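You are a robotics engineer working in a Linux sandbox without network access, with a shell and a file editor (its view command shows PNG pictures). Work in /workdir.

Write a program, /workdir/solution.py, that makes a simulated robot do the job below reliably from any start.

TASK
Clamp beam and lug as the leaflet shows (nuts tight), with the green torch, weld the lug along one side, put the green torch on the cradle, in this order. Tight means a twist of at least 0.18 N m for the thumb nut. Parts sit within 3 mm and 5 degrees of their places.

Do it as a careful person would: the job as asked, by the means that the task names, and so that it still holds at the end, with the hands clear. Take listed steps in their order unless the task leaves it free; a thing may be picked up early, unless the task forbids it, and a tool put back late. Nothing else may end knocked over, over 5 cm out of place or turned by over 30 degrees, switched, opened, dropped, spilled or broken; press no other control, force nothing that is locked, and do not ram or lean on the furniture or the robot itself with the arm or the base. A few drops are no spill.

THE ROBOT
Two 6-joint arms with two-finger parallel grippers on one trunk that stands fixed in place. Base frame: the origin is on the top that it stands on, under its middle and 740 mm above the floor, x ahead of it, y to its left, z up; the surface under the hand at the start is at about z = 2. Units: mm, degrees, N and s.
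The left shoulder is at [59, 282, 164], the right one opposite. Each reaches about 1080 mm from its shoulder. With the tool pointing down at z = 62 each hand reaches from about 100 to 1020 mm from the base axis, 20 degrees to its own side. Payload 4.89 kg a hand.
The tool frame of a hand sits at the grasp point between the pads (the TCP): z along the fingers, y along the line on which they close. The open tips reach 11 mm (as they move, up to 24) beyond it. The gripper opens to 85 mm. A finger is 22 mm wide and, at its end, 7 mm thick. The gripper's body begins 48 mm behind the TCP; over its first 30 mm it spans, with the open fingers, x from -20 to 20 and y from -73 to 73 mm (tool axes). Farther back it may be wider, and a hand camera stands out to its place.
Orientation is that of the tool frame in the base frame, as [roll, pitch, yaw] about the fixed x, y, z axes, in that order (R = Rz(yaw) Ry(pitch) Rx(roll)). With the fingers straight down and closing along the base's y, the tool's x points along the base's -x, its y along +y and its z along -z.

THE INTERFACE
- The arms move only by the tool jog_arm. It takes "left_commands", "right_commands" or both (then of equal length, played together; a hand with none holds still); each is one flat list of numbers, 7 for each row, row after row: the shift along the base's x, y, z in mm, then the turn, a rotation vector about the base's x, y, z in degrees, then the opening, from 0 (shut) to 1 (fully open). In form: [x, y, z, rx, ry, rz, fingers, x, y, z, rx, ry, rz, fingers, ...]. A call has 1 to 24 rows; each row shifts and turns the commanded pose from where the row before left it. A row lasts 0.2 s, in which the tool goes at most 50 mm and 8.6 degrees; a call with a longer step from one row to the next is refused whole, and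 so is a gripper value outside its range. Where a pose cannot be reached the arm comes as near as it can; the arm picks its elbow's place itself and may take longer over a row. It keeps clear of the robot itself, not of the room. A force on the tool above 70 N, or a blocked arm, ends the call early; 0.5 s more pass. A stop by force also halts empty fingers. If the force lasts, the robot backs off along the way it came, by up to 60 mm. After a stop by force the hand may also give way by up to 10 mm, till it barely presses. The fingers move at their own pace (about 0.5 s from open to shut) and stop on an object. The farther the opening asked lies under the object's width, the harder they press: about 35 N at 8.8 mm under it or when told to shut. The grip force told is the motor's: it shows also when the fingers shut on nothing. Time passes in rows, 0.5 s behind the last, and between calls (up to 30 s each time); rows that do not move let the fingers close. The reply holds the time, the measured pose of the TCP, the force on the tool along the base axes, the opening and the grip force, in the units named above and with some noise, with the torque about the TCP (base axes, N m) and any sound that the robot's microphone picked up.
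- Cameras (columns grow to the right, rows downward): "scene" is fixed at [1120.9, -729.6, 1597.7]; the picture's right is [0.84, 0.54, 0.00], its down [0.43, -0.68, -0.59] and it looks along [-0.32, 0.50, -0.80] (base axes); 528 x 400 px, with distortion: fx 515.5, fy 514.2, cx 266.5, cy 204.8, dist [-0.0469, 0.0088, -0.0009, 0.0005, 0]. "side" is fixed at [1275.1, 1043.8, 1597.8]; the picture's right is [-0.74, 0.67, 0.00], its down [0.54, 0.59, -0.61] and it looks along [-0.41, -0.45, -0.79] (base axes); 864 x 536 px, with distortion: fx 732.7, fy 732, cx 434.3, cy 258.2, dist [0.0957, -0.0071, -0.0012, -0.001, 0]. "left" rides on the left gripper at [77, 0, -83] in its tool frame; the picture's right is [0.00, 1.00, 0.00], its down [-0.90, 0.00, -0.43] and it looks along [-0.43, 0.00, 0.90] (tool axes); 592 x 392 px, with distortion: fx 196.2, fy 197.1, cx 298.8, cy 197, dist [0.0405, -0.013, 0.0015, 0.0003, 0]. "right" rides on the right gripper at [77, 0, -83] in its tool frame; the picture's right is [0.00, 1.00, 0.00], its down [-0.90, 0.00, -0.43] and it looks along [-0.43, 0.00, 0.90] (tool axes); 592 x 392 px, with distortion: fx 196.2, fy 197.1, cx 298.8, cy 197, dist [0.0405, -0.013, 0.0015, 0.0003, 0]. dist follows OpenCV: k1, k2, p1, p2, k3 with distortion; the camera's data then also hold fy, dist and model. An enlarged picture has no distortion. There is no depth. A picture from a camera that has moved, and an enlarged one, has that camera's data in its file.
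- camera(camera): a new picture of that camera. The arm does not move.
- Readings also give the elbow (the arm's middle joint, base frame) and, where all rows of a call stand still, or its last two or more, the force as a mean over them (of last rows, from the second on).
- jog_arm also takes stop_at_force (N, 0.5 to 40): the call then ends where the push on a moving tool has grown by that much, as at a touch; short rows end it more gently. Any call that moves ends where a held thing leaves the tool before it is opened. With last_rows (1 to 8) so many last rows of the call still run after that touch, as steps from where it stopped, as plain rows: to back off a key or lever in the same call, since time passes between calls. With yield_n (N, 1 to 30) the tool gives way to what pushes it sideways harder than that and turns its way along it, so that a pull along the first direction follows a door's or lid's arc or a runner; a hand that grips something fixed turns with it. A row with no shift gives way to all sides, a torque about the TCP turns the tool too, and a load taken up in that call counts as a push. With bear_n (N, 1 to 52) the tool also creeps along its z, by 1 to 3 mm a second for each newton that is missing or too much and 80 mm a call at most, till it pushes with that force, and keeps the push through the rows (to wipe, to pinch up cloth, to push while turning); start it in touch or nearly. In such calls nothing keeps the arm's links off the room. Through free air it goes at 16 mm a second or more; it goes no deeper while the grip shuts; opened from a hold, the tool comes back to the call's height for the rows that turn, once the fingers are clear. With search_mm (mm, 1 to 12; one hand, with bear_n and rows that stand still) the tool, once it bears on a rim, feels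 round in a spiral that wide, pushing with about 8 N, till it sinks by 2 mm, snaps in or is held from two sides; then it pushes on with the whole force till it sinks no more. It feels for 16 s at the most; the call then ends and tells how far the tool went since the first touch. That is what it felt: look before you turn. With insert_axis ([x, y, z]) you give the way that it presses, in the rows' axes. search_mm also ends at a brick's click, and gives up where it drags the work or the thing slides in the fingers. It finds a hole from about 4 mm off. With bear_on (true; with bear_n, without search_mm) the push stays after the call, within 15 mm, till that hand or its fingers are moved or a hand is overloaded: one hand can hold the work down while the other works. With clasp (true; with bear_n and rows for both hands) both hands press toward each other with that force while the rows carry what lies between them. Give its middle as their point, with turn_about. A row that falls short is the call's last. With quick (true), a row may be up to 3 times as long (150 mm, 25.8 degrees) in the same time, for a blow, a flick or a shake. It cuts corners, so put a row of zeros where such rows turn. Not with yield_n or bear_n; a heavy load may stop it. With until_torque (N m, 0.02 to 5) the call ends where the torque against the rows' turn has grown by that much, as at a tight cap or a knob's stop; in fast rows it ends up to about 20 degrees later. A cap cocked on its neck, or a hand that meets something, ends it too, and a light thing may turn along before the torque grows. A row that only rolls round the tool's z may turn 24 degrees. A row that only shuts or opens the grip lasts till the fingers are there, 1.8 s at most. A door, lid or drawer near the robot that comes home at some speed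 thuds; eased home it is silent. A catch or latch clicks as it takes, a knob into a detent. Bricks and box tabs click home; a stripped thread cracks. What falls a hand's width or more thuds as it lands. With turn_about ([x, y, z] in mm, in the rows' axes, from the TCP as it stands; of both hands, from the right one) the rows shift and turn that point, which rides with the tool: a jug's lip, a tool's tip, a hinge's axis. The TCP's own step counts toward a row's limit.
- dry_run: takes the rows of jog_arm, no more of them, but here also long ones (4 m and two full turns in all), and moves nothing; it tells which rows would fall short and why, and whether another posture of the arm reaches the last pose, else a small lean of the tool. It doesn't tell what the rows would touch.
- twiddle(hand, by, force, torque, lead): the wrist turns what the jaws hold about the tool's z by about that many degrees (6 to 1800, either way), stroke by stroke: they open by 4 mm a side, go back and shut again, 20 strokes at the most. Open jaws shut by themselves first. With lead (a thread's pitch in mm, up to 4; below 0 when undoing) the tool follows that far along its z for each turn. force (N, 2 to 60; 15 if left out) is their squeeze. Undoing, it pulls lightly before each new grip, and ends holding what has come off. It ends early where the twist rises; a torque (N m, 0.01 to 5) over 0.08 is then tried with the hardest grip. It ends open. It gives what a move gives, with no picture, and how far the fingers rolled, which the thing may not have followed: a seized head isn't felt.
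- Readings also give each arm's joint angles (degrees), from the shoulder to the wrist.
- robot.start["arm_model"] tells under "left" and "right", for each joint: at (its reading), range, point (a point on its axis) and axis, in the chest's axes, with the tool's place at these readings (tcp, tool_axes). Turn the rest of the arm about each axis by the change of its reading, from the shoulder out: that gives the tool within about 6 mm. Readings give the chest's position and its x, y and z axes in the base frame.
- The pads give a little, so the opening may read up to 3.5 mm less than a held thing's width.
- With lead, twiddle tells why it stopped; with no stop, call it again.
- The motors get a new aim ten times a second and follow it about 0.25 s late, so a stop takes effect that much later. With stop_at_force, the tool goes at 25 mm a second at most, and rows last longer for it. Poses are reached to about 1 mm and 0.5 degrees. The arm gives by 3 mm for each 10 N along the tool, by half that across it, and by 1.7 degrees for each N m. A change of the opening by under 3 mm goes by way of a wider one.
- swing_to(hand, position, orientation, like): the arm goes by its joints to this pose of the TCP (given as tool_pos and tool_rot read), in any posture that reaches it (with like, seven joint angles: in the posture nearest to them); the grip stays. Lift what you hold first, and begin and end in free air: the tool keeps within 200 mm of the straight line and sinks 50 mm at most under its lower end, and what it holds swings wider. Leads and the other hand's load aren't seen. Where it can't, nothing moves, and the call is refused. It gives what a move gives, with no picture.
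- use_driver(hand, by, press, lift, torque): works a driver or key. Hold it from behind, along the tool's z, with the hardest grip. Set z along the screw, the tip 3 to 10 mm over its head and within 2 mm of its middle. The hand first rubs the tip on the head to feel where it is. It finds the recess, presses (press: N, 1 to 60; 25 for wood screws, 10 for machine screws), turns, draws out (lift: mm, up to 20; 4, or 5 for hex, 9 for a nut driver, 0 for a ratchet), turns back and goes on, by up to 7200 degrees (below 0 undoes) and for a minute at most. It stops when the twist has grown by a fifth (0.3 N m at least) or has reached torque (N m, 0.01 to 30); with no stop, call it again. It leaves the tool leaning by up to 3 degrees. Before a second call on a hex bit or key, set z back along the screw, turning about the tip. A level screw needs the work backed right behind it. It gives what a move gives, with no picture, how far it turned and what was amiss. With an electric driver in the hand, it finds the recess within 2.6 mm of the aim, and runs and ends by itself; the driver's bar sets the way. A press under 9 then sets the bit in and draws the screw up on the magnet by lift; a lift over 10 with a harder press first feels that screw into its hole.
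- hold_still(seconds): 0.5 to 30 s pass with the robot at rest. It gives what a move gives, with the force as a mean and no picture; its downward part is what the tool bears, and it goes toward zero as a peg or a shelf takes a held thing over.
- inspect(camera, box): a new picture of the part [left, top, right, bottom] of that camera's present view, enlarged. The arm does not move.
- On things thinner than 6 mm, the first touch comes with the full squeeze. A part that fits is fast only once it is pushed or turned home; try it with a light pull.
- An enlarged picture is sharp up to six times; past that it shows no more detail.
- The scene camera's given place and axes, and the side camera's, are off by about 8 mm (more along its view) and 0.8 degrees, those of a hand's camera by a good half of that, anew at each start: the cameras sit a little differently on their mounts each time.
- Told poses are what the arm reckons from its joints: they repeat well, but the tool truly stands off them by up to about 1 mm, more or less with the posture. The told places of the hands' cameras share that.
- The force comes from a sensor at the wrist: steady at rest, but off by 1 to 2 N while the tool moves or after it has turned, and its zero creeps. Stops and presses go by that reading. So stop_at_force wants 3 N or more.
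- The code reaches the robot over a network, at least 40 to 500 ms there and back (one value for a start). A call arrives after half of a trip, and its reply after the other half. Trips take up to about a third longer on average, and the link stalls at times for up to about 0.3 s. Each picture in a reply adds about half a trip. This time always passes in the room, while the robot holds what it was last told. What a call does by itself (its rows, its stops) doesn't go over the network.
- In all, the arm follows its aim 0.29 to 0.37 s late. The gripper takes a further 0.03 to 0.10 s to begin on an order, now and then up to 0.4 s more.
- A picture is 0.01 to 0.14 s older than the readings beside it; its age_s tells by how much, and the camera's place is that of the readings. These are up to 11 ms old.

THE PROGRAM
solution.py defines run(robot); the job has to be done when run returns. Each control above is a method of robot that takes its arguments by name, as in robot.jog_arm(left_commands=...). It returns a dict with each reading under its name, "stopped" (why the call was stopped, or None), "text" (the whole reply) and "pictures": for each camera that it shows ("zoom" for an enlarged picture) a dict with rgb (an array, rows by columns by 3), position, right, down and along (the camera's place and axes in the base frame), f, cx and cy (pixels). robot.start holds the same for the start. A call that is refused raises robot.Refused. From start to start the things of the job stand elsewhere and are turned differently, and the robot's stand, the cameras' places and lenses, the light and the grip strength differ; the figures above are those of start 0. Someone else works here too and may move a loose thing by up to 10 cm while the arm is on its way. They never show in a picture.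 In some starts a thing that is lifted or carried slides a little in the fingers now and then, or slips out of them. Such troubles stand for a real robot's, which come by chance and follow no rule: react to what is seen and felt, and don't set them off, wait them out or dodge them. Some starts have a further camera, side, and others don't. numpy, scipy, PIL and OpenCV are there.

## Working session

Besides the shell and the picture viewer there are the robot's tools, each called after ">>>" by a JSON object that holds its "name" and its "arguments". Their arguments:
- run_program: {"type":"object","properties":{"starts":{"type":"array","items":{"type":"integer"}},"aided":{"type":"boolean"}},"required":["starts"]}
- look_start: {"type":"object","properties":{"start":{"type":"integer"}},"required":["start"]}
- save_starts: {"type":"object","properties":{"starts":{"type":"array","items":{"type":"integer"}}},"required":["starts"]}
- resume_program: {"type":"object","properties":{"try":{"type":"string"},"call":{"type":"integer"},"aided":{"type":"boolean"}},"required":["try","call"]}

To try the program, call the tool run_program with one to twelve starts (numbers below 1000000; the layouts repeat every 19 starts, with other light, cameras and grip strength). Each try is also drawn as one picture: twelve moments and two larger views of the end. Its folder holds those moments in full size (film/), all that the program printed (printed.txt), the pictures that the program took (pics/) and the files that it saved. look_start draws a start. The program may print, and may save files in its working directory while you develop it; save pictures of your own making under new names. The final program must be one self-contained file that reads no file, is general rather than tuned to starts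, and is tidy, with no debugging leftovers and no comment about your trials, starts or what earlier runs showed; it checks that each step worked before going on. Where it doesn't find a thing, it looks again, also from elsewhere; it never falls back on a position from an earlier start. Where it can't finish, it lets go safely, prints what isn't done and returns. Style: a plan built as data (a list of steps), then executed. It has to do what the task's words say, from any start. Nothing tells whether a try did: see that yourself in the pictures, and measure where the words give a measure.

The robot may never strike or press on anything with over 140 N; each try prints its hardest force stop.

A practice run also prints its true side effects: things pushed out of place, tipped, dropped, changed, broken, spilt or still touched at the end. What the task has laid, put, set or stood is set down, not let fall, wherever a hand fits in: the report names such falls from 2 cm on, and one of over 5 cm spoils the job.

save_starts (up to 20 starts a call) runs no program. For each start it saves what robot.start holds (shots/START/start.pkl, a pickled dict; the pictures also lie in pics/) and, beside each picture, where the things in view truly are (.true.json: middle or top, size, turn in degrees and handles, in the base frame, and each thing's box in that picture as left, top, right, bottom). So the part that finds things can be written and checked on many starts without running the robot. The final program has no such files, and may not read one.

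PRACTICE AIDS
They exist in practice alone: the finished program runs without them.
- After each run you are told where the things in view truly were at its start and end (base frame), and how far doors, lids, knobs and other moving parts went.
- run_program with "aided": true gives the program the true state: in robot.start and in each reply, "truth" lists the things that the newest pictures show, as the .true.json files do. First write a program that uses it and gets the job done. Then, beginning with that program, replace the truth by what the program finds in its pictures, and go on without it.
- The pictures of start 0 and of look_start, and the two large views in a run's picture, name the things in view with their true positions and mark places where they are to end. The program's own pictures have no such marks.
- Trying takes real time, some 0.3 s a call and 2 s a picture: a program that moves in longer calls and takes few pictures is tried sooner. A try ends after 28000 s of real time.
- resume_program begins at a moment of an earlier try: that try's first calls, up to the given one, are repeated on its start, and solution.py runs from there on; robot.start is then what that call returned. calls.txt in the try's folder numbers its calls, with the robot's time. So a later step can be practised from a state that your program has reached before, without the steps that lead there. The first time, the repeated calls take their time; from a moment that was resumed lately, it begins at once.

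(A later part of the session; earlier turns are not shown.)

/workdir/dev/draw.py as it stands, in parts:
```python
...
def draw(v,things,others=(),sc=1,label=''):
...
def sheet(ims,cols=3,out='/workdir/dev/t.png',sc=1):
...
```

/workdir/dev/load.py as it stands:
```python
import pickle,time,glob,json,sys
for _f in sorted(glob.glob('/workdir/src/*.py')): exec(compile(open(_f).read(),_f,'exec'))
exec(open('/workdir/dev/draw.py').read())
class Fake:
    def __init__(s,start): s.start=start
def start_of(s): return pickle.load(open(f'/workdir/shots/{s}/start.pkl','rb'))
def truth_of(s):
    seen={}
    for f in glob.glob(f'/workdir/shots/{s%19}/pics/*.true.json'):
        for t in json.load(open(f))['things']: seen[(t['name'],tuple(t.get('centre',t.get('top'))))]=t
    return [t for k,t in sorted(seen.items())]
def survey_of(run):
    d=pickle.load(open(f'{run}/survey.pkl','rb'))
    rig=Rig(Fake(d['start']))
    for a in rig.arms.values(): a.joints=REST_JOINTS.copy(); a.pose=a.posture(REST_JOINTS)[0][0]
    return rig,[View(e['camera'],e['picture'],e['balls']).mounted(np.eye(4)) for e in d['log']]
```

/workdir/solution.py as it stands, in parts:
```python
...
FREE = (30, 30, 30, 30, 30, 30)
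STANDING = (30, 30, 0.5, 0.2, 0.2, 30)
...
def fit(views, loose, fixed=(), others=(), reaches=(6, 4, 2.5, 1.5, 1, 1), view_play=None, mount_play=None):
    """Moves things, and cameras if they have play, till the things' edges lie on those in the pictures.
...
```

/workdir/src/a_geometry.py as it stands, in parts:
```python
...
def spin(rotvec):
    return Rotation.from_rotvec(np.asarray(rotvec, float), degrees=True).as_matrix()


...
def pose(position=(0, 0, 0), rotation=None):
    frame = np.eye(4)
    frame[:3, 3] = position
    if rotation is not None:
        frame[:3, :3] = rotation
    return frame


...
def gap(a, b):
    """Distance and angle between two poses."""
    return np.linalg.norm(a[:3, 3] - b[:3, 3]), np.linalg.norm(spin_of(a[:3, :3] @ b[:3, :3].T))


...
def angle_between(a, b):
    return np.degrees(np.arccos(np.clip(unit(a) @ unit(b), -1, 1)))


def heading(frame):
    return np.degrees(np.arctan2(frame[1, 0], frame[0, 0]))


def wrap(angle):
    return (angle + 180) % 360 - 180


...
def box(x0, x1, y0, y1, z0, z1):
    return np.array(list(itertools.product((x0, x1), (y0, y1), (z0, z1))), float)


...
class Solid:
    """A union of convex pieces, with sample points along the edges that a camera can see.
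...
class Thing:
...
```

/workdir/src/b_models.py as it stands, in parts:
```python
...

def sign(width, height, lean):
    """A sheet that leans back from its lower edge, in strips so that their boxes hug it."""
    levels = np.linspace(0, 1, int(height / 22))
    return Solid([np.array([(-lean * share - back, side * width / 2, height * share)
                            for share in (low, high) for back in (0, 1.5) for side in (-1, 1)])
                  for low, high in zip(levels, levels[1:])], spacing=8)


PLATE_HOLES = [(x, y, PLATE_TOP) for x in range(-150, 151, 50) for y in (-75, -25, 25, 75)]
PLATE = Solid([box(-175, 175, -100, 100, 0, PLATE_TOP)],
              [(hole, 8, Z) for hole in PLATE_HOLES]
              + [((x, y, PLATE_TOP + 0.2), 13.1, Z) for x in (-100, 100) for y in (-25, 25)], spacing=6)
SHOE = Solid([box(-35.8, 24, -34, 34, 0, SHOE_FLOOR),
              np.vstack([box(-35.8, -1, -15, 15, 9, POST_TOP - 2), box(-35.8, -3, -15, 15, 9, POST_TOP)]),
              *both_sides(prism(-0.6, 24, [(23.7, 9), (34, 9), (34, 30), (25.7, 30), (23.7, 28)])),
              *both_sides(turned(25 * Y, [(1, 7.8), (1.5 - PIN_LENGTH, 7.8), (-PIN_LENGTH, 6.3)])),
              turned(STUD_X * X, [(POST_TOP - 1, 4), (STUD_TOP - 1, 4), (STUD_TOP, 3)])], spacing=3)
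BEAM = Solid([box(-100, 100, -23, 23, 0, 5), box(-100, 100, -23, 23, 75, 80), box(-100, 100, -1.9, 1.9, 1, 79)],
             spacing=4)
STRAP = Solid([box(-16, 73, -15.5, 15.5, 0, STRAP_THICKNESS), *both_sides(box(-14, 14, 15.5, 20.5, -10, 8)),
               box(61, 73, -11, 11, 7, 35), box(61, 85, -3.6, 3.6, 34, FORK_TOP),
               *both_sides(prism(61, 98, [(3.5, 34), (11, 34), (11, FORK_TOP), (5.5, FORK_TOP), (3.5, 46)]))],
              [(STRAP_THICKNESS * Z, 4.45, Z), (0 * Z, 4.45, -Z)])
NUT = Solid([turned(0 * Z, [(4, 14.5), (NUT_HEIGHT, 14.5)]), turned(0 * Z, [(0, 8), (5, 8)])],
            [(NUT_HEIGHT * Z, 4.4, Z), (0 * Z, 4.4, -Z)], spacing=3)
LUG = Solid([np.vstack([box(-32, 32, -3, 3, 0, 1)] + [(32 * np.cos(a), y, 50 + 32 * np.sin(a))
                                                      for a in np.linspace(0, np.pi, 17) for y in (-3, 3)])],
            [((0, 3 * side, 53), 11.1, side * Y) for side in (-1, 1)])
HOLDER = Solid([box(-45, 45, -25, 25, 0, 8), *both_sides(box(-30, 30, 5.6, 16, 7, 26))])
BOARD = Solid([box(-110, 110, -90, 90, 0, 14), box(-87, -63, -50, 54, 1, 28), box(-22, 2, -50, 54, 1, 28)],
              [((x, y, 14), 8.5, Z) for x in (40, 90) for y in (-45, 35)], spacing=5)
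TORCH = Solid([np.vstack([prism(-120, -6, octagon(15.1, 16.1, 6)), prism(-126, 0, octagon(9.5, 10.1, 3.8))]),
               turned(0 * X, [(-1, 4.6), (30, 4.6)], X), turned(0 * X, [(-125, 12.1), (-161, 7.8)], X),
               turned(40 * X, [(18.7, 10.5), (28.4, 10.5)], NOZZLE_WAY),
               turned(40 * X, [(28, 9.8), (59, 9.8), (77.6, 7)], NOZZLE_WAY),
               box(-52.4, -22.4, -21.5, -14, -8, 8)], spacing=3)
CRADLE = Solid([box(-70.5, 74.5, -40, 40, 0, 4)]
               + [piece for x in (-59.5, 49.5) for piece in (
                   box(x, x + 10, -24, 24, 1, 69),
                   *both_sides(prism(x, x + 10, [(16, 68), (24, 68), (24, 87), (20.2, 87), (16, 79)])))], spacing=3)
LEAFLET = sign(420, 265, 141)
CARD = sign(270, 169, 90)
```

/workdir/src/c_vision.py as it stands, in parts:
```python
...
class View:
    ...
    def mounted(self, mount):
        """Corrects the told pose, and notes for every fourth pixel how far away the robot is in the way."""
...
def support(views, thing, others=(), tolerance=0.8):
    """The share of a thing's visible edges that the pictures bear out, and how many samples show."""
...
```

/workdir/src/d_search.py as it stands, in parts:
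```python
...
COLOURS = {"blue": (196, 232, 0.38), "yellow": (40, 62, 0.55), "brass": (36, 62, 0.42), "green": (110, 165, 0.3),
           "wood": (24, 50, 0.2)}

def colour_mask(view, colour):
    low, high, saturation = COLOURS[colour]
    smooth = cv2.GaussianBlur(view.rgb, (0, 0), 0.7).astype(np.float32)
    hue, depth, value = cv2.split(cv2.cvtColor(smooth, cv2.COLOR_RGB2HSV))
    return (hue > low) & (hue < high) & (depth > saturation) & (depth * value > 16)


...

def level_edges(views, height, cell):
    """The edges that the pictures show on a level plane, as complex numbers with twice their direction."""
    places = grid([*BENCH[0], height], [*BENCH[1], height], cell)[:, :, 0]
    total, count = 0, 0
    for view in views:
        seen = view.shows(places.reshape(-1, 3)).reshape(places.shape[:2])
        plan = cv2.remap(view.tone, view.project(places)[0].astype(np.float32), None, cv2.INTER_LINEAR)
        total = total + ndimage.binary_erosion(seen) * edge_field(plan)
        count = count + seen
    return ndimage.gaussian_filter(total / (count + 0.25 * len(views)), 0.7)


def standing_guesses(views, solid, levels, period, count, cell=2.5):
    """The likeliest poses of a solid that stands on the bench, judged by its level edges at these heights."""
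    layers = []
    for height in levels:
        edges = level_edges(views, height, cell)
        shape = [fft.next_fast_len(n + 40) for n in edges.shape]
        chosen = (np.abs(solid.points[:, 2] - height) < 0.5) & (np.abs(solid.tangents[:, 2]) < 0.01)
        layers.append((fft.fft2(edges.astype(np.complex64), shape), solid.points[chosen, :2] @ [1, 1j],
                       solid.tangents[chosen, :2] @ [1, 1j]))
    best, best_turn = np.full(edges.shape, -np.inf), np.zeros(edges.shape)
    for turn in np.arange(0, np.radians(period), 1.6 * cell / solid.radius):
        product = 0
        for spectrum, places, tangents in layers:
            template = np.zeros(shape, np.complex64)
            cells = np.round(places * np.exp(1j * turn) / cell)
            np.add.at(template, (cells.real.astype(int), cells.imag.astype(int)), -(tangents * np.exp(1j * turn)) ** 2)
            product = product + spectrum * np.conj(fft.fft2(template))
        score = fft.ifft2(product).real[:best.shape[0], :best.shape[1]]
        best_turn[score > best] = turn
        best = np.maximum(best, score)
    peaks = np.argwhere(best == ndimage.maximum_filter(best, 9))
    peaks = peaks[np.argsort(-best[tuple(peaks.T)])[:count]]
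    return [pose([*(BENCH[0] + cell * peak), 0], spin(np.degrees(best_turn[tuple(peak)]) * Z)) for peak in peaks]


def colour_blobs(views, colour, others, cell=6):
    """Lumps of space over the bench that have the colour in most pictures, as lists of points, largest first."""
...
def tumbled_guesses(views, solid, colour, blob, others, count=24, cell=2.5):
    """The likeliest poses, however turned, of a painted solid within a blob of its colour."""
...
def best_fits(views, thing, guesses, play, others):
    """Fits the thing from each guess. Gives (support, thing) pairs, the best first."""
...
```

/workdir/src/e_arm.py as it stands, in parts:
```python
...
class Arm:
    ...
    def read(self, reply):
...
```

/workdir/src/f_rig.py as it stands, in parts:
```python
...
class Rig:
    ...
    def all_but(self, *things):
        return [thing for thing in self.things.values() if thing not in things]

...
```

View /workdir/dev/t.png

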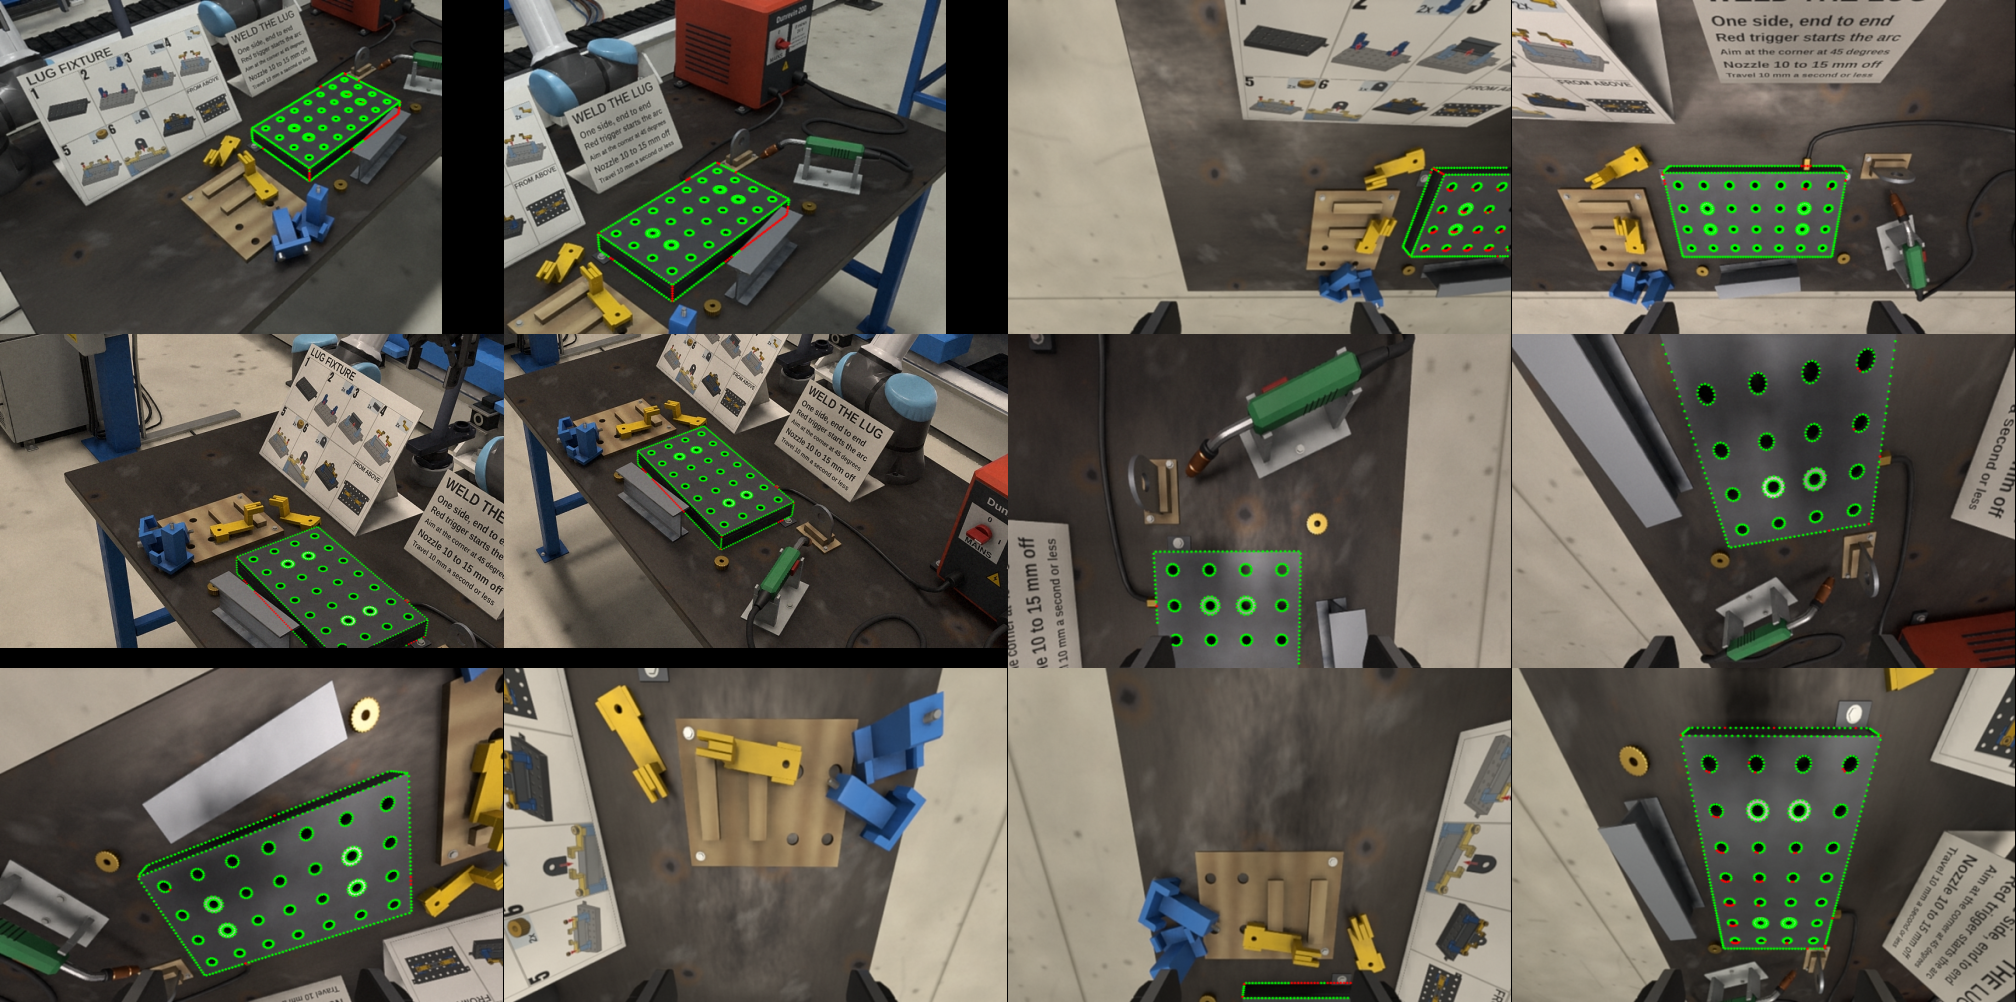

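```bash
cd /workdir && python - <<'E'
s=open('src/b_models.py').read()
a=s.index('def sign('); b=s.index('PLATE_HOLES =')
s=s[:a]+'''def tent(depth, width, height):
    """A folded sign, in layers so that their boxes hug it."""
    levels = np.linspace(0, 1, int(height / 16))
    return Solid([np.array([(face * (1 + (depth / 2 - 1) * (1 - share)), side * width / 2, height * share)
                            for share in (low, high) for face in (-1, 1) for side in (-1, 1)])
                  for low, high in zip(levels, levels[1:])], spacing=8)


'''+s[b:]
s=s.replace("LEAFLET = sign(420, 265, 141)\nCARD = sign(270, 169, 90)","LEAFLET = tent(193, 420, 265)\nCARD = tent(117, 270, 169)")
open('src/b_models.py','w').write(s)
E
cat >> dev/load.py <<'E'
def calibrated(run):
    rig,views=survey_of(run)
    rig.mounts,p=pickle.load(open(run+'/cal.pkl','rb'))
    for v in views: v.mounted(rig.mounts[v.camera])
    rig.things['plate']=Thing('plate',PLATE,p)
    return rig,views
E
cat > /tmp/b.py <<'E'
exec(open('/workdir/dev/load.py').read())
ims=[]
W=Solid([box(-10,290,735,955,18,290)],spacing=10)
for run,L,off,ids in (('runs/007_start19',(214,-113,87),0,(1,5,4)),('runs/007_start33',(208,-101,88),0,(1,3,5))):
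    rig,views=calibrated(run)
    T=[Thing('l',LEAFLET,pose([L[0],L[1],0],spin((L[2]-90)*Z))),Thing('c',CARD,pose([191,330+off,0])),Thing('w',W,pose([0,off,0]))]
    ims+=[draw(views[i],T) for i in ids]
sheet(ims,3,sc=1.1)
E
python /tmp/b.py
```

```text
(no output)
```

View /workdir/dev/t.png

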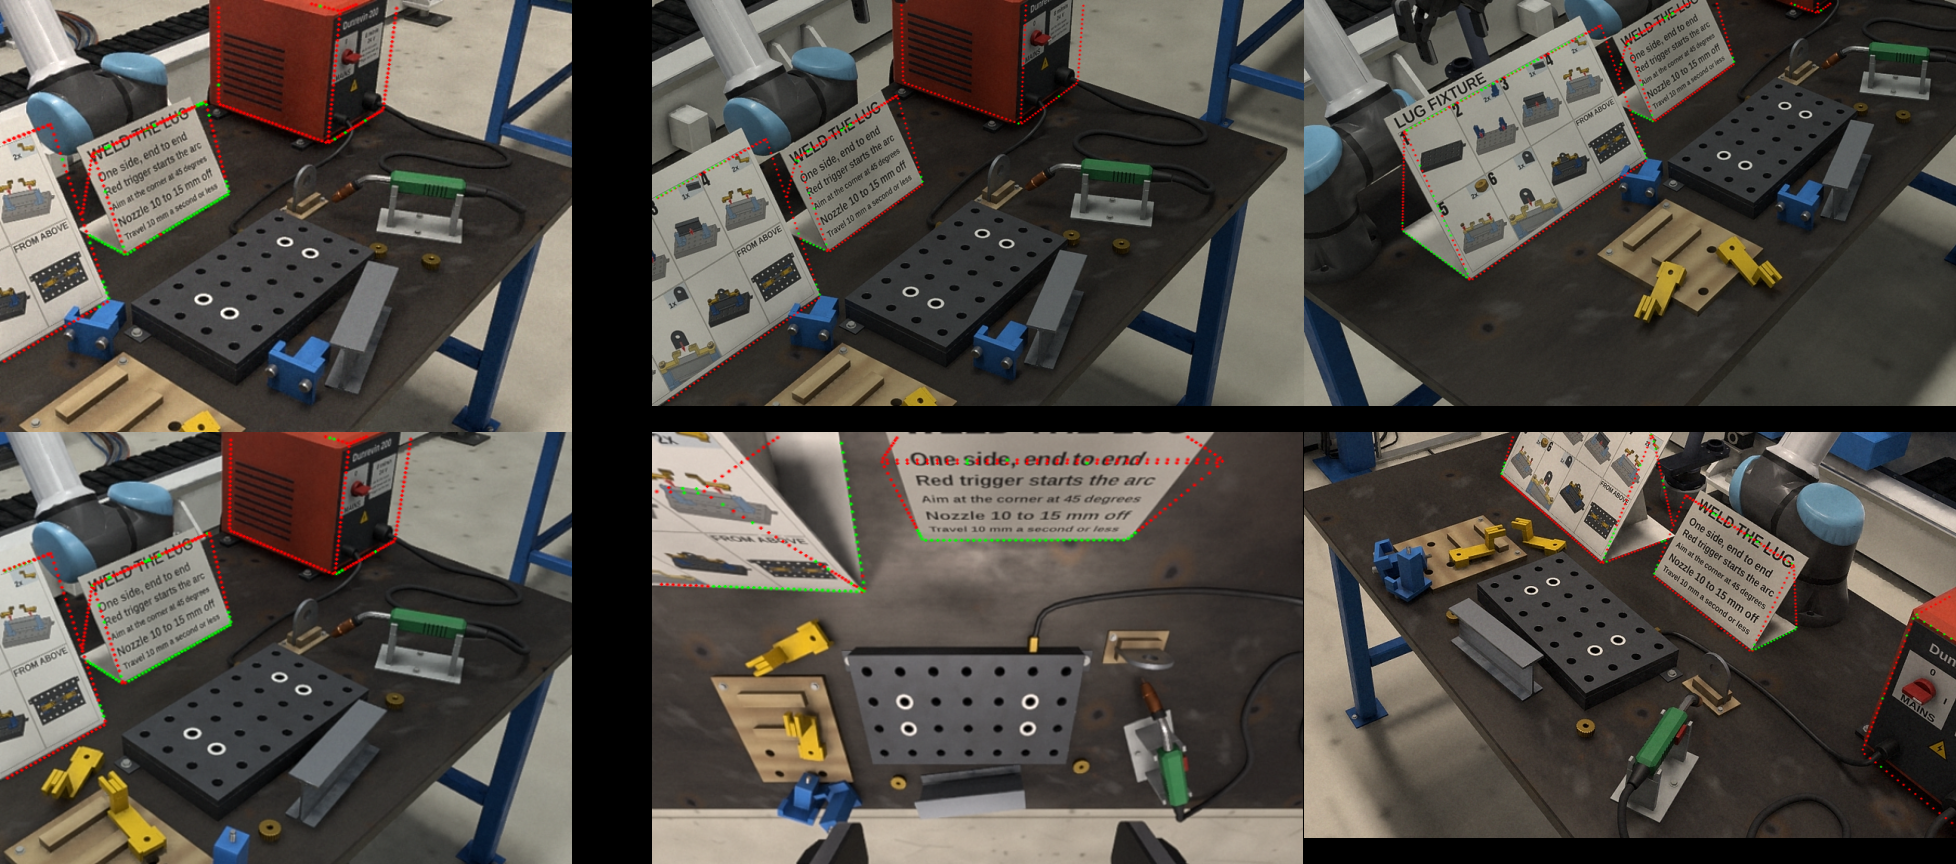

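```bash
cd /workdir && python - <<'E'
s=open('src/b_models.py').read()
a=s.index('def tent('); b=s.index('PLATE_HOLES =')
s=s[:a]+'''def sign(depth, width, height, lean):
    """A flat foot and a face that leans back from its front edge, in strips so that their boxes hug it."""
    levels = np.linspace(0, 1, int(height / 14))
    face = [np.array([(depth / 2 - lean * share - back, side * width / 2, height * share)
                      for share in (low, high) for back in (0, 1) for side in (-1, 1)])
            for low, high in zip(levels, levels[1:])]
    return Solid([box(-depth / 2, depth / 2 - 0.5, -width / 2, width / 2, 0, 0.8), *face], spacing=8)


'''+s[b:]
s=s.replace("LEAFLET = tent(193, 420, 265)\nCARD = tent(117, 270, 169)","LEAFLET = sign(193, 420, 265, 141)\nCARD = sign(117, 270, 169, 90)\nWELDER = Solid([box(-165, 165, -90, 90, 18, 290)], spacing=8)")
open('src/b_models.py','w').write(s)
E
cat > /tmp/b.py <<'E'
exec(open('/workdir/dev/load.py').read())
D=[]
for run,L,off in (('runs/007_start19',(214,-113,87),0),('runs/007_start33',(208,-101,88),0),('runs/007_start23',(184,-143,92),-100),('runs/007_start31',(217,-201,90),-100)):
    rig,views=calibrated(run); D.append((views,pose([L[0],L[1],0],spin((L[2]-90)*Z)),pose([191,330+off,0]),pose([130,825+off,0])))
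def test(solid,k):
    o=[]
    for d in D:
        t=Thing('l',solid,d[k]); fit(d[0],{t:STANDING},reaches=(10,6,4,3,2)); o.append([support(d[0],t,(),1.5)[0],*(t.pose[:2,3]-d[k][:2,3])])
    return np.mean(o,0)
for lean in (125,133,141,149,157): print('L',lean,test(sign(193,420,265,lean),1))
for lean in (75,80,85,90,95): print('C',lean,test(sign(117,270,169,lean),2))
for a,b,lo,hi in ((165,90,18,290),(160,90,18,290),(170,90,18,290),(165,100,18,290),(165,90,12,290),(165,90,18,270),(165,90,18,280),(165,90,18,260)): print('W',a,b,lo,hi,test(Solid([box(-a,a,-b,b,lo,hi)],spacing=8),3))
E
python /tmp/b.py
```

```text
L 125 [ 0.6  -0.81 -0.99]
L 133 [ 0.65 -0.81 -1.12]
L 141 [ 0.75 -0.49 -0.67]
L 149 [ 0.81 -0.63 -0.28]
L 157 [ 0.61 -1.21  0.57]
C 75 [ 0.64 -1.5  -0.59]
C 80 [ 0.63 -1.4  -0.59]
C 85 [ 0.65 -1.35 -0.59]
C 90 [ 0.88 -1.11 -0.49]
C 95 [ 0.89 -1.23 -0.19]
W 165 90 18 290 [  0.4   -2.14 -10.04]
W 160 90 18 290 [ 0.43  1.14 -8.97]
W 170 90 18 290 [ 0.4   6.67 -9.05]
W 165 100 18 290 [ 0.46 -2.52 -2.09]
W 165 90 12 290 [ 0.44 -4.57 -2.6 ]
W 165 90 18 270 [ 0.36  1.68 -9.95]
W 165 90 18 280 [  0.43  -4.79 -10.63]
W 165 90 18 260 [  0.35  -0.05 -10.03]
```

```bash
cd /workdir && sed -i 's/265, 141)/265, 146)/; s/169, 90)/169, 93)/' src/b_models.py && python - <<'E'
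s=open('/tmp/b.py').read()
s=s[:s.index('for lean in')]
exec(s)
p=np.array([162,95,12,282.]); f=lambda p:test(Solid([box(-p[0],p[0],-p[1],p[1],p[2],p[3])],spacing=8),3)
best=f(p)
for st in (4,2):
  for rep in range(2):
    for k in range(4):
        for sg in (1,-1):
            q=p.copy(); q[k]+=sg*st; r=f(q)
            if r[0]>best[0]: best,p=r,q
print(p,best)
E
```

```text
[158.  95.  16. 278.] [ 0.64 -1.56 -3.41]
```

```bash
cd /workdir && sed -i 's/WELDER = .*/WELDER = Solid([box(-158, 158, -95, 95, 16, 278)], spacing=8)/' src/b_models.py && sed -i 's/^BENCH = .*/BENCH = np.array([[60.0, -520.0], [860.0, 900.0]])/' src/d_search.py && cat > /tmp/b.py <<'E'
exec(open('/workdir/dev/load.py').read())
for run in sorted(glob.glob('runs/007*')):
    rig,views=calibrated(run); print(run)
    for name,solid,levels,period in (("leaflet", LEAFLET, [0, 265], 360), ("card", CARD, [0,169], 360), ("welder", WELDER, [16, 278], 180), ("board", BOARD, [14, 28], 360), ("beam", BEAM, [80], 180), ("holder", HOLDER, [8, 26], 180), ("cradle", CRADLE,[4], 360)):
        t=time.time()
        g=standing_guesses(views,solid,levels,period,5); t1=time.time()-t
        r=best_fits(views,Thing(name,solid,None),g,STANDING,rig.all_but())
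        rig.things[name]=b=r[0][1]
        print('   ',name,b.pose[:3,3].round(),round(heading(b.pose)),np.array([x[0] for x in r]),np.argmin([gap(x,b.pose)[0] for x in g]),round(t1,1),round(time.time()-t,1))
    if run.endswith('22'): break
E
python /tmp/b.py
```

```text
runs/007_start19
    leaflet [ 212. -112.    0.] -3 [0.78 0.41 0.4  0.21 0.2 ] 0 5.0 5.6
    card [189. 331.   0.] 0 [0.88 0.43 0.27 0.26 0.25] 0 4.3 4.8
    welder [ 660. -140.    1.] 90 [0.2  0.2  0.18 0.17 0.15] 4 2.7 3.1
    board [544. -74.  -1.] 0 [0.69 0.45 0.36 0.29 0.28] 0 2.9 3.3
    beam [674. 255.   0.] 107 [0.71 0.43 0.39 0.38 0.33] 0 1.1 1.5
    holder [389. 511.  -1.] 90 [0.63 0.33 0.29 0.27 0.  ] 0 1.6 1.9
    cradle [582. 597.   1.] 25 [0.52 0.35 0.21 0.17 0.15] 0 1.5 2.0
runs/007_start20
    leaflet [172. -66.   1.] -5 [0.87 0.52 0.51 0.32 0.26] 0 7.6 8.3
    card [189. 330.   1.] 0 [0.95 0.69 0.67 0.43 0.41] 0 5.6 6.2
    welder [168. 304.  -0.] 90 [0.35 0.2  0.17 0.16 0.13] 2 3.7 4.2
    board [545. -75.  -1.] 0 [0.65 0.33 0.31 0.31 0.29] 0 3.7 4.2
    beam [644. 142.  -1.] 108 [0.73 0.26 0.26 0.25 0.22] 0 0.9 1.4
    holder [389. 510.  -0.] 90 [0.62 0.33 0.27 0.23 0.22] 0 1.6 1.9
    cradle [583. 598.   1.] -155 [0.67 0.34 0.18 0.13 0.  ] 0 1.3 1.9
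runs/007_start21
    leaflet [ 186. -142.    1.] 0 [0.86 0.42 0.39 0.39 0.39] 0 3.9 4.3
    card [189. 230.   1.] 0 [0.93 0.45 0.19 0.17 0.16] 0 3.1 3.5
    welder [ 591. -176.    1.] 0 [0.32 0.23 0.2  0.19 0.17] 0 2.5 2.9
    board [ 544. -174.   -0.] 0 [0.53 0.46 0.45 0.27 0.18] 0 2.6 2.8
    beam [630. 193.  -0.] 90 [0.82 0.4  0.4  0.35 0.26] 0 0.9 1.4
    holder [388. 410.  -1.] 90 [0.62 0.35 0.28 0.28 0.11] 0 1.9 2.2
    cradle [582. 498.   0.] -155 [0.63 0.21 0.2  0.13 0.12] 0 1.2 1.7
runs/007_start22
    leaflet [197. -92.   1.] 11 [0.9  0.61 0.58 0.53 0.51] 0 3.8 4.2
    card [189. 330.   1.] 0 [0.95 0.36 0.35 0.35 0.35] 0 2.9 3.3
    welder [ 559. -143.   -2.] 90 [0.25 0.22 0.19 0.17 0.17] 2 2.3 2.7
    board [545. -75.  -0.] 0 [0.73 0.39 0.36 0.28 0.24] 0 2.7 3.0
    beam [669. 273.  -0.] 73 [0.79 0.31 0.29 0.22 0.21] 0 0.9 1.4
    holder [389. 510.  -0.] 90 [0.63 0.53 0.53 0.32 0.25] 0 1.4 1.6
    cradle [582. 597.   1.] 25 [0.53 0.4  0.38 0.32 0.19] 0 1.1 1.6
```

```bash
cd /workdir && python - <<'E'
s=open('src/d_search.py').read()
s=s.replace('''def standing_guesses(views, solid, levels, period, count, cell=2.5):
    """The likeliest poses of a solid that stands on the bench, judged by its level edges at these heights."""
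''','''def standing_guesses(views, solid, levels, period, count=4):
    """The likeliest poses of a solid that stands on the bench, judged by its level edges at these heights."""
    cell = 2.5 if solid.radius < 140 else 4
''')
s=s.replace('''"wood": (24, 50, 0.2)}''','''"red": (-1, 17, 0.55)}''')
open('src/d_search.py','w').write(s)
E
cat > /tmp/b.py <<'E'
exec(open('/workdir/dev/load.py').read())
for run in sorted(glob.glob('runs/007*')):
    rig,views=calibrated(run); t=time.time(); o=[]
    for name,solid,levels,period in (("leaflet", LEAFLET, [0, 265], 360), ("card", CARD, [0,169], 360),  ("board", BOARD, [14, 28], 360), ("beam", BEAM, [80], 180), ("holder", HOLDER, [8, 26], 180), ("cradle", CRADLE,[4], 180)):
        g=standing_guesses(views,solid,levels,period)
        r=best_fits(views,Thing(name,solid,None),g,STANDING,rig.all_but())
        rig.things[name]=b=r[0][1]
        o.append(f'{name} {b.pose[0,3]:.0f} {b.pose[1,3]:.0f} {heading(b.pose):.0f} {r[0][0]:.2f}')
    print(run[-2:],round(time.time()-t),'|'.join(o))
    pickle.dump({k:v.pose for k,v in rig.things.items()},open(run+'/standing.pkl','wb'))
    for c in ('red','green','blue','yellow'):
        t=time.time(); B=colour_blobs(views,c,rig.all_but())
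        print('     ',c,round(time.time()-t,1),[(len(b),*b.mean(0).round().astype(int).tolist()) for b in B[:3]], (B[0].min(0),B[0].max(0)) if c=='red' and B else '')
E
python /tmp/b.py
```

```text
19 8 leaflet 212 -112 -3 0.78|card 189 331 -0 0.88|board 545 -74 -0 0.66|beam 674 255 107 0.71|holder 389 511 90 0.63|cradle 582 597 25 0.52
      red 1.0 [(15343, 192, 726, 66)] (array([ 60., 512.,   3.]), array([324., 902., 165.]))
      green 0.8 [(2094, 575, 605, 81), (1, 606, 692, 45)] 
      blue 1.0 [(1309, 383, 20, 34), (1221, 650, 137, 34), (801, 720, 25, 140)] 
      yellow 0.9 [(809, 663, -41, 31), (646, 587, -176, 27), (40, 655, 498, 14)] 
20 8 leaflet 172 -66 -5 0.87|card 189 330 -0 0.95|board 545 -75 -0 0.65|beam 644 142 108 0.73|holder 389 510 90 0.62|cradle 582 596 25 0.57
      red 0.8 [] 
      green 0.8 [(908, 581, 598, 85), (40, 549, 716, 10)] 
      blue 0.8 [(2682, 636, -183, 42), (46, 98, 235, 159), (3, 236, -46, 71)] 
      yellow 1.0 [(688, 476, -105, 44), (561, 381, 42, 20), (35, 707, 405, 13)] 
21 8 leaflet 186 -142 0 0.86|card 189 230 0 0.93|board 544 -175 0 0.78|beam 630 193 90 0.81|holder 388 410 90 0.62|cradle 580 496 25 0.54
      red 0.9 [(1550, 207, 633, 36)] (array([ 60., 578.,   3.]), array([282., 704., 111.]))
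      green 0.8 [(828, 581, 498, 85)] 
      blue 0.9 [(1351, 411, -147, 42), (1298, 626, -323, 34), (336, 808, 34, 127)] 
      yellow 1.0 [(728, 365, 9, 26), (637, 654, -63, 22), (2, 645, 359, 6)] 
22 11 leaflet 197 -92 11 0.90|card 189 330 -0 0.95|board 545 -75 -0 0.72|beam 669 273 73 0.79|holder 389 510 90 0.63|cradle 582 597 25 0.53
      red 0.8 [(84, 252, 714, 60), (1, 288, 746, 33)] (array([204., 686.,  21.]), array([276., 728., 117.]))
      green 0.8 [(957, 579, 597, 86), (70, 566, 722, 11), (1, 606, 716, 33)] 
      blue 1.0 [(1318, 615, 90, 36), (1249, 609, -114, 50), (3, 248, -10, 65)] 
      yellow 1.1 [(656, 395, -107, 23), (654, 539, -126, 42), (10, 553, 480, 14)] 
23 10 leaflet 184 -145 2 0.77|card 190 228 0 0.92|board 546 -176 0 0.67|beam 686 89 98 0.70|holder 389 409 90 0.62|cradle 580 495 26 0.54
      red 1.0 [(2785, 201, 626, 45), (1, 282, 752, 27)] (array([ 60., 554.,   3.]), array([282., 698., 123.]))
      green 0.9 [(836, 581, 497, 86)] 
      blue 0.9 [(1398, 671, -71, 41), (1344, 657, -261, 44), (3, 248, -70, 65)] 
      yellow 1.1 [(818, 378, -52, 26), (714, 392, -201, 23), (25, 690, 439, 15)] 
24 12 leaflet 205 -68 -2 0.96|card 190 330 -0 0.94|board 545 -76 -0 0.67|beam 698 253 84 0.69|holder 390 509 90 0.62|cradle 583 596 25 0.55
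      red 0.9 [(13897, 207, 710, 67), (2, 288, 776, 33), (1, 258, 896, 3)] (array([ 60., 500.,   3.]), array([342., 902., 165.]))
      green 0.9 [(2017, 573, 604, 81)] 
      blue 1.1 [(1566, 678, -16, 49), (1472, 408, 16, 39), (120, 95, 256, 158)] 
      yellow 0.8 [(814, 555, -37, 51), (791, 638, -156, 35), (31, 713, 578, 14)] 
26 10 leaflet 179 -120 3 0.92|card 189 279 -0 0.96|board 545 -126 0 0.63|beam 663 67 86 0.75|holder 389 460 90 0.61|cradle 582 546 25 0.57
      red 1.6 [(609, 245, 681, 31), (1, 96, 656, 33)] (array([180., 626.,   3.]), array([300., 746.,  93.]))
      green 1.2 [(975, 581, 547, 85)] 
      blue 1.1 [(1342, 394, -153, 36), (1258, 609, -80, 51), (3, 240, -44, 65)] 
      yellow 1.0 [(964, 361, 254, 32), (859, 474, -88, 51), (10, 638, 345, 16)] 
27 10 leaflet 216 -103 1 0.94|card 191 329 -0 0.89|board 546 -76 0 0.81|beam 661 259 103 0.78|holder 390 509 90 0.65|cradle 582 596 26 0.56
      red 1.1 [(15264, 202, 717, 67)] (array([ 60., 500.,   3.]), array([336., 902., 165.]))
      green 1.0 [(2402, 575, 614, 73), (25, 670, 483, 160), (1, 594, 476, 165)] 
      blue 0.9 [(1236, 631, 84, 33), (1182, 688, -176, 31), (559, 87, 223, 152)] 
      yellow 1.0 [(888, 306, 336, 27), (532, 560, -199, 25), (38, 678, 415, 15)] 
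29 9 leaflet 183 -65 0 0.90|card 188 332 -0 0.94|board 544 -75 -0 0.70|beam 672 171 125 0.82|holder 389 511 90 0.65|cradle 582 597 25 0.53
      red 1.1 [] 
      green 0.8 [(1977, 576, 601, 81), (1, 588, 740, 3)] 
      blue 1.0 [(1276, 610, -31, 55), (1144, 691, -139, 32), (28, 94, 220, 146)] 
      yellow 1.1 [(974, 385, -103, 32), (913, 352, 118, 26), (2, 375, 344, 24)] 
31 8 leaflet 217 -202 -0 0.92|card 190 229 -0 0.96|board 545 -175 0 0.85|beam 647 173 100 0.80|holder 389 410 90 0.63|cradle 581 496 26 0.56
      red 0.8 [(10116, 202, 628, 61), (2, 282, 668, 27), (1, 264, 692, 3)] (array([ 60., 446.,   3.]), array([324., 812., 165.]))
      green 0.9 [(1762, 577, 505, 79)] 
      blue 0.9 [(1166, 650, -44, 33), (1162, 602, -341, 33), (112, 824, 164, 121)] 
      yellow 1.0 [(1978, 388, -157, 38), (2, 285, -34, 63), (2, 639, 344, 18)] 
32 11 leaflet 210 -101 -8 0.91|card 190 279 0 0.95|board 545 -126 0 0.82|beam 678 244 103 0.77|holder 389 459 90 0.61|cradle 581 546 25 0.57
      red 1.4 [(630, 247, 671, 40), (43, 79, 681, 13)] (array([192., 602.,   3.]), array([288., 710., 105.]))
      green 1.3 [(900, 581, 547, 85), (14, 594, 662, 14)] 
      blue 1.2 [(1140, 697, 25, 29), (881, 718, -273, 29), (3, 284, -38, 63)] 
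      yellow 1.1 [(645, 402, -111, 22), (633, 686, -136, 21), (15, 622, 396, 16)] 
33 9 leaflet 208 -102 -2 0.82|card 190 330 -0 0.93|board 545 -75 -0 0.63|beam 657 251 98 0.75|holder 390 510 90 0.59|cradle 582 596 25 0.54
      red 0.9 [(506, 147, 719, 59), (445, 217, 700, 71), (6, 260, 771, 5)] (array([ 84., 692.,  21.]), array([222., 752., 105.]))
      green 0.9 [(965, 580, 597, 87)] 
      blue 1.3 [(3034, 688, -47, 41), (2, 276, -34, 60)] 
      yellow 1.5 [(694, 389, -14, 24), (605, 533, -29, 44), (13, 652, 104, 15)] 
```

```bash
cd /workdir && python - <<'E'
s=open('src/d_search.py').read()
s=s.replace('''"red": (-1, 17, 0.55)}''','''"red": (345, 20, 0.5)}''')
s=s.replace("return (hue > low) & (hue < high) & (depth","return ((hue - low) % 360 < (high - low) % 360) & (depth")
s=s.replace('''def level_edges(views, height, cell):
    """The edges that the pictures show on a level plane, as complex numbers with twice their direction."""''','''def level_edges(views, height, cell, colour):
    """The edges, or the borders of a colour, that the pictures show on a level plane."""''')
s=s.replace('''        plan = cv2.remap(view.tone,''','''        tone = np.dstack([30 * colour_mask(view, colour)] * 3).astype(np.float32) if colour else view.tone
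        plan = cv2.remap(tone,''')
s=s.replace("def standing_guesses(views, solid, levels, period, count=4):","def standing_guesses(views, solid, levels, period, colour=None, count=4):")
s=s.replace("edges = level_edges(views, height, cell)","edges = level_edges(views, height, cell, colour)")
open('src/d_search.py','w').write(s)
E
cat >> dev/load.py <<'E'
SOL=dict(plate=PLATE,leaflet=LEAFLET,card=CARD,board=BOARD,beam=BEAM,holder=HOLDER,cradle=CRADLE,welder=WELDER,shoe=SHOE,strap=STRAP,nut=NUT,lug=LUG,torch=TORCH)
def standing(run):
    rig,views=calibrated(run)
    for k,p in pickle.load(open(run+'/standing.pkl','rb')).items(): rig.things[k]=Thing(k,SOL[k],p)
    return rig,views
def versus(t,s,key):
    T=min([x for x in truth_of(s) if key in x['name']],key=lambda x:np.linalg.norm(np.array(x['centre'])-t.middle))
    return f"{(t.middle-T['centre']).round(1)} yaw {wrap(heading(t.pose)+180-T['yaw']):.0f} tilt {angle_between(t.pose[:3,2],Z):.0f}/{T['tilt']}"
E
cat > /tmp/b.py <<'E'
exec(open('/workdir/dev/load.py').read())
for run in sorted(glob.glob('runs/007*'))[int(sys.argv[1])::2]:
    rig,views=standing(run); s=int(run[-2:]); t=time.time()
    r=best_fits(views,Thing('w',WELDER,None),standing_guesses(views,WELDER,[16,278],180,'red'),STANDING,rig.all_but())
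    print(s,'welder',r[0][1].pose[:3,3].round(),round(heading(r[0][1].pose)),np.array([x[0] for x in r]),round(time.time()-t))
    for name,c in (('shoe','blue'),('strap','yellow')):
      for k in (0,1):
        t=time.time(); O=rig.all_but(); B=[b for b in colour_blobs(views,c,O)[:2] if len(b)>100]
        R=[]
        for b in B:
            g=tumbled_guesses(views,SOL[name],c,b,O,12); t1=time.time()-t
            R+=best_fits(views,Thing(name,SOL[name],None),g,FREE,O)
            if max(x[0] for x in R)>0.55: break
        R.sort(key=lambda x:-x[0]); rig.things[name+str(k)]=b=R[0][1]
        print('     ',name,round(t1,1),round(time.time()-t,1),np.array([x[0] for x in R[:6]]),versus(b,s,name))
E
export OMP_NUM_THREADS=1 OPENBLAS_NUM_THREADS=1; python /tmp/b.py 0 > /tmp/o0 & python /tmp/b.py 1 > /tmp/o1; wait; cat /tmp/o0 /tmp/o1
```

```text
19 welder [118. 823.   0.] 2 [0.6  0.51 0.15 0.12] 1
      shoe 2.9 5.0 [0.6  0.32 0.21 0.2  0.19 0.19] [-1.3  1.4 -2.2] yaw -162 tilt 90/90
20 welder [124. 824.  -0.] 180 [0.59 0.56 0.24 0.17] 1
      shoe 3.2 4.5 [0.2  0.19 0.18 0.18 0.18 0.18] [33.7 12.9 -7.8] yaw -173 tilt 85/4
      shoe 3.6 5.1 [0.65 0.31 0.3  0.24 0.23 0.22] [ 0.1  0.2 -0.1] yaw 1 tilt 20/20
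      strap 2.3 3.5 [0.69 0.69 0.69 0.55 0.4  0.29] [-0.4 -0.8 -0.7] yaw -0 tilt 0/0
      strap 2.9 4.4 [0.66 0.66 0.66 0.2  0.2  0.2 ] [-0.5 -0.8 -0.7] yaw 0 tilt 10/10
22 welder [126. 826.  -1.] -1 [0.66 0.47 0.22 0.21] 1
      shoe 2.9 4.5 [0.7  0.33 0.24 0.2  0.18 0.16] [-0.4 -0.1  0. ] yaw -1 tilt 91/92
      shoe 2.6 4.0 [0.72 0.72 0.37 0.34 0.29 0.18] [-0.1 -0.1 -0.1] yaw -0 tilt 0/0
      strap 2.6 4.4 [0.75 0.75 0.75 0.5  0.25 0.24] [-0.2 -0.4 -0.7] yaw 0 tilt 10/10
      strap 2.5 3.8 [0.71 0.71 0.28 0.28 0.27 0.26] [-0.3 -0.3 -0.1] yaw -1 tilt 0/0
24 welder [118. 823.  -0.] 2 [0.66 0.55 0.16 0.11] 1
      shoe 3.4 5.2 [0.73 0.3  0.29 0.27 0.26 0.23] [-0.1 -0.7  3.1] yaw -0 tilt 4/4
      shoe 3.8 5.8 [0.64 0.32 0.21 0.19 0.19 0.17] [ 0.2 -1.3  1.9] yaw -130 tilt 90/90
      strap 2.5 3.8 [0.71 0.71 0.49 0.31 0.25 0.25] [ 0.8 -1.   2. ] yaw 0 tilt 4/4
      strap 2.7 3.8 [0.69 0.69 0.31 0.28 0.24 0.2 ] [ 0.3 -1.1  2.5] yaw 0 tilt 0/0
27 welder [121. 818.  -0.] 2 [0.6  0.51 0.26 0.14] 1
      shoe 2.2 3.6 [0.7  0.25 0.22 0.22 0.22 0.2 ] [ 1.  -0.4 -0.6] yaw 107 tilt 90/90
      shoe 2.4 3.3 [0.65 0.65 0.25 0.25 0.25 0.24] [ 1.2 -1.2 -0.7] yaw -105 tilt 90/90
      strap 2.5 3.7 [0.67 0.67 0.28 0.28 0.28 0.25] [-0.2 -1.2 -2. ] yaw 1 tilt 10/10
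      strap 2.1 3.0 [0.68 0.68 0.68 0.68 0.68 0.43] [ 0.7 -1.5 -0.4] yaw -0 tilt 101/102
31 welder [118. 722.  -0.] 2 [0.57 0.52 0.16 0.14] 1
      shoe 1.9 2.9 [0.68 0.3  0.29 0.26 0.24 0.21] [-0.3  0.5 -0.8] yaw 136 tilt 90/90
      shoe 2.2 3.0 [0.7  0.7  0.7  0.24 0.23 0.22] [ 0.5 -0.6 -1.2] yaw -109 tilt 90/90
      strap 3.5 4.7 [0.75 0.72 0.72 0.22 0.21 0.21] [-0.1 -0.3 -1. ] yaw -0 tilt 10/10
      strap 4.5 6.0 [0.75 0.75 0.35 0.25 0.22 0.21] [-0.6 -0.2 -1.2] yaw 0 tilt 10/10
33 welder [126. 823.  -0.] 0 [0.59 0.41 0.28 0.19] 1
      shoe 2.9 3.9 [0.18 0.18 0.18 0.17 0.17 0.16] [ -5.9 -20.3 -28.1] yaw -83 tilt 120/3
      shoe 3.3 4.5 [0.65 0.21 0.2  0.18 0.18 0.17] [-0.3 -0.   2. ] yaw 0 tilt 2/3
      strap 2.3 3.7 [0.64 0.6  0.42 0.35 0.21 0.21] [-0.  -0.1  0.3] yaw 0 tilt 9/10
      strap 2.2 3.3 [0.66 0.66 0.66 0.3  0.29 0.24] [ 0.1 -0.7  0.7] yaw -0 tilt 0/0Traceback (most recent call last):
  File "/tmp/b.py", line 11, in <module>
    g=tumbled_guesses(views,SOL[name],c,b,O,12); t1=time.time()-t
  File "/workdir/src/d_search.py", line 120, in tumbled_guesses
    steps = -np.linalg.solve(trusted @ rows + 0.15 * np.eye(6), trusted @ misses)[..., 0]
             ~~~~~~~~~~~~~~~^^^^^^^^^^^^^^^^^^^^^^^^^^^^^^^^^^^^^^^^^^^^^^^^^^^^^
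    r = gufunc(a, b, signature=signature)
    raise LinAlgError("Singular matrix")
numpy.linalg.LinAlgError: Singular matrix
```

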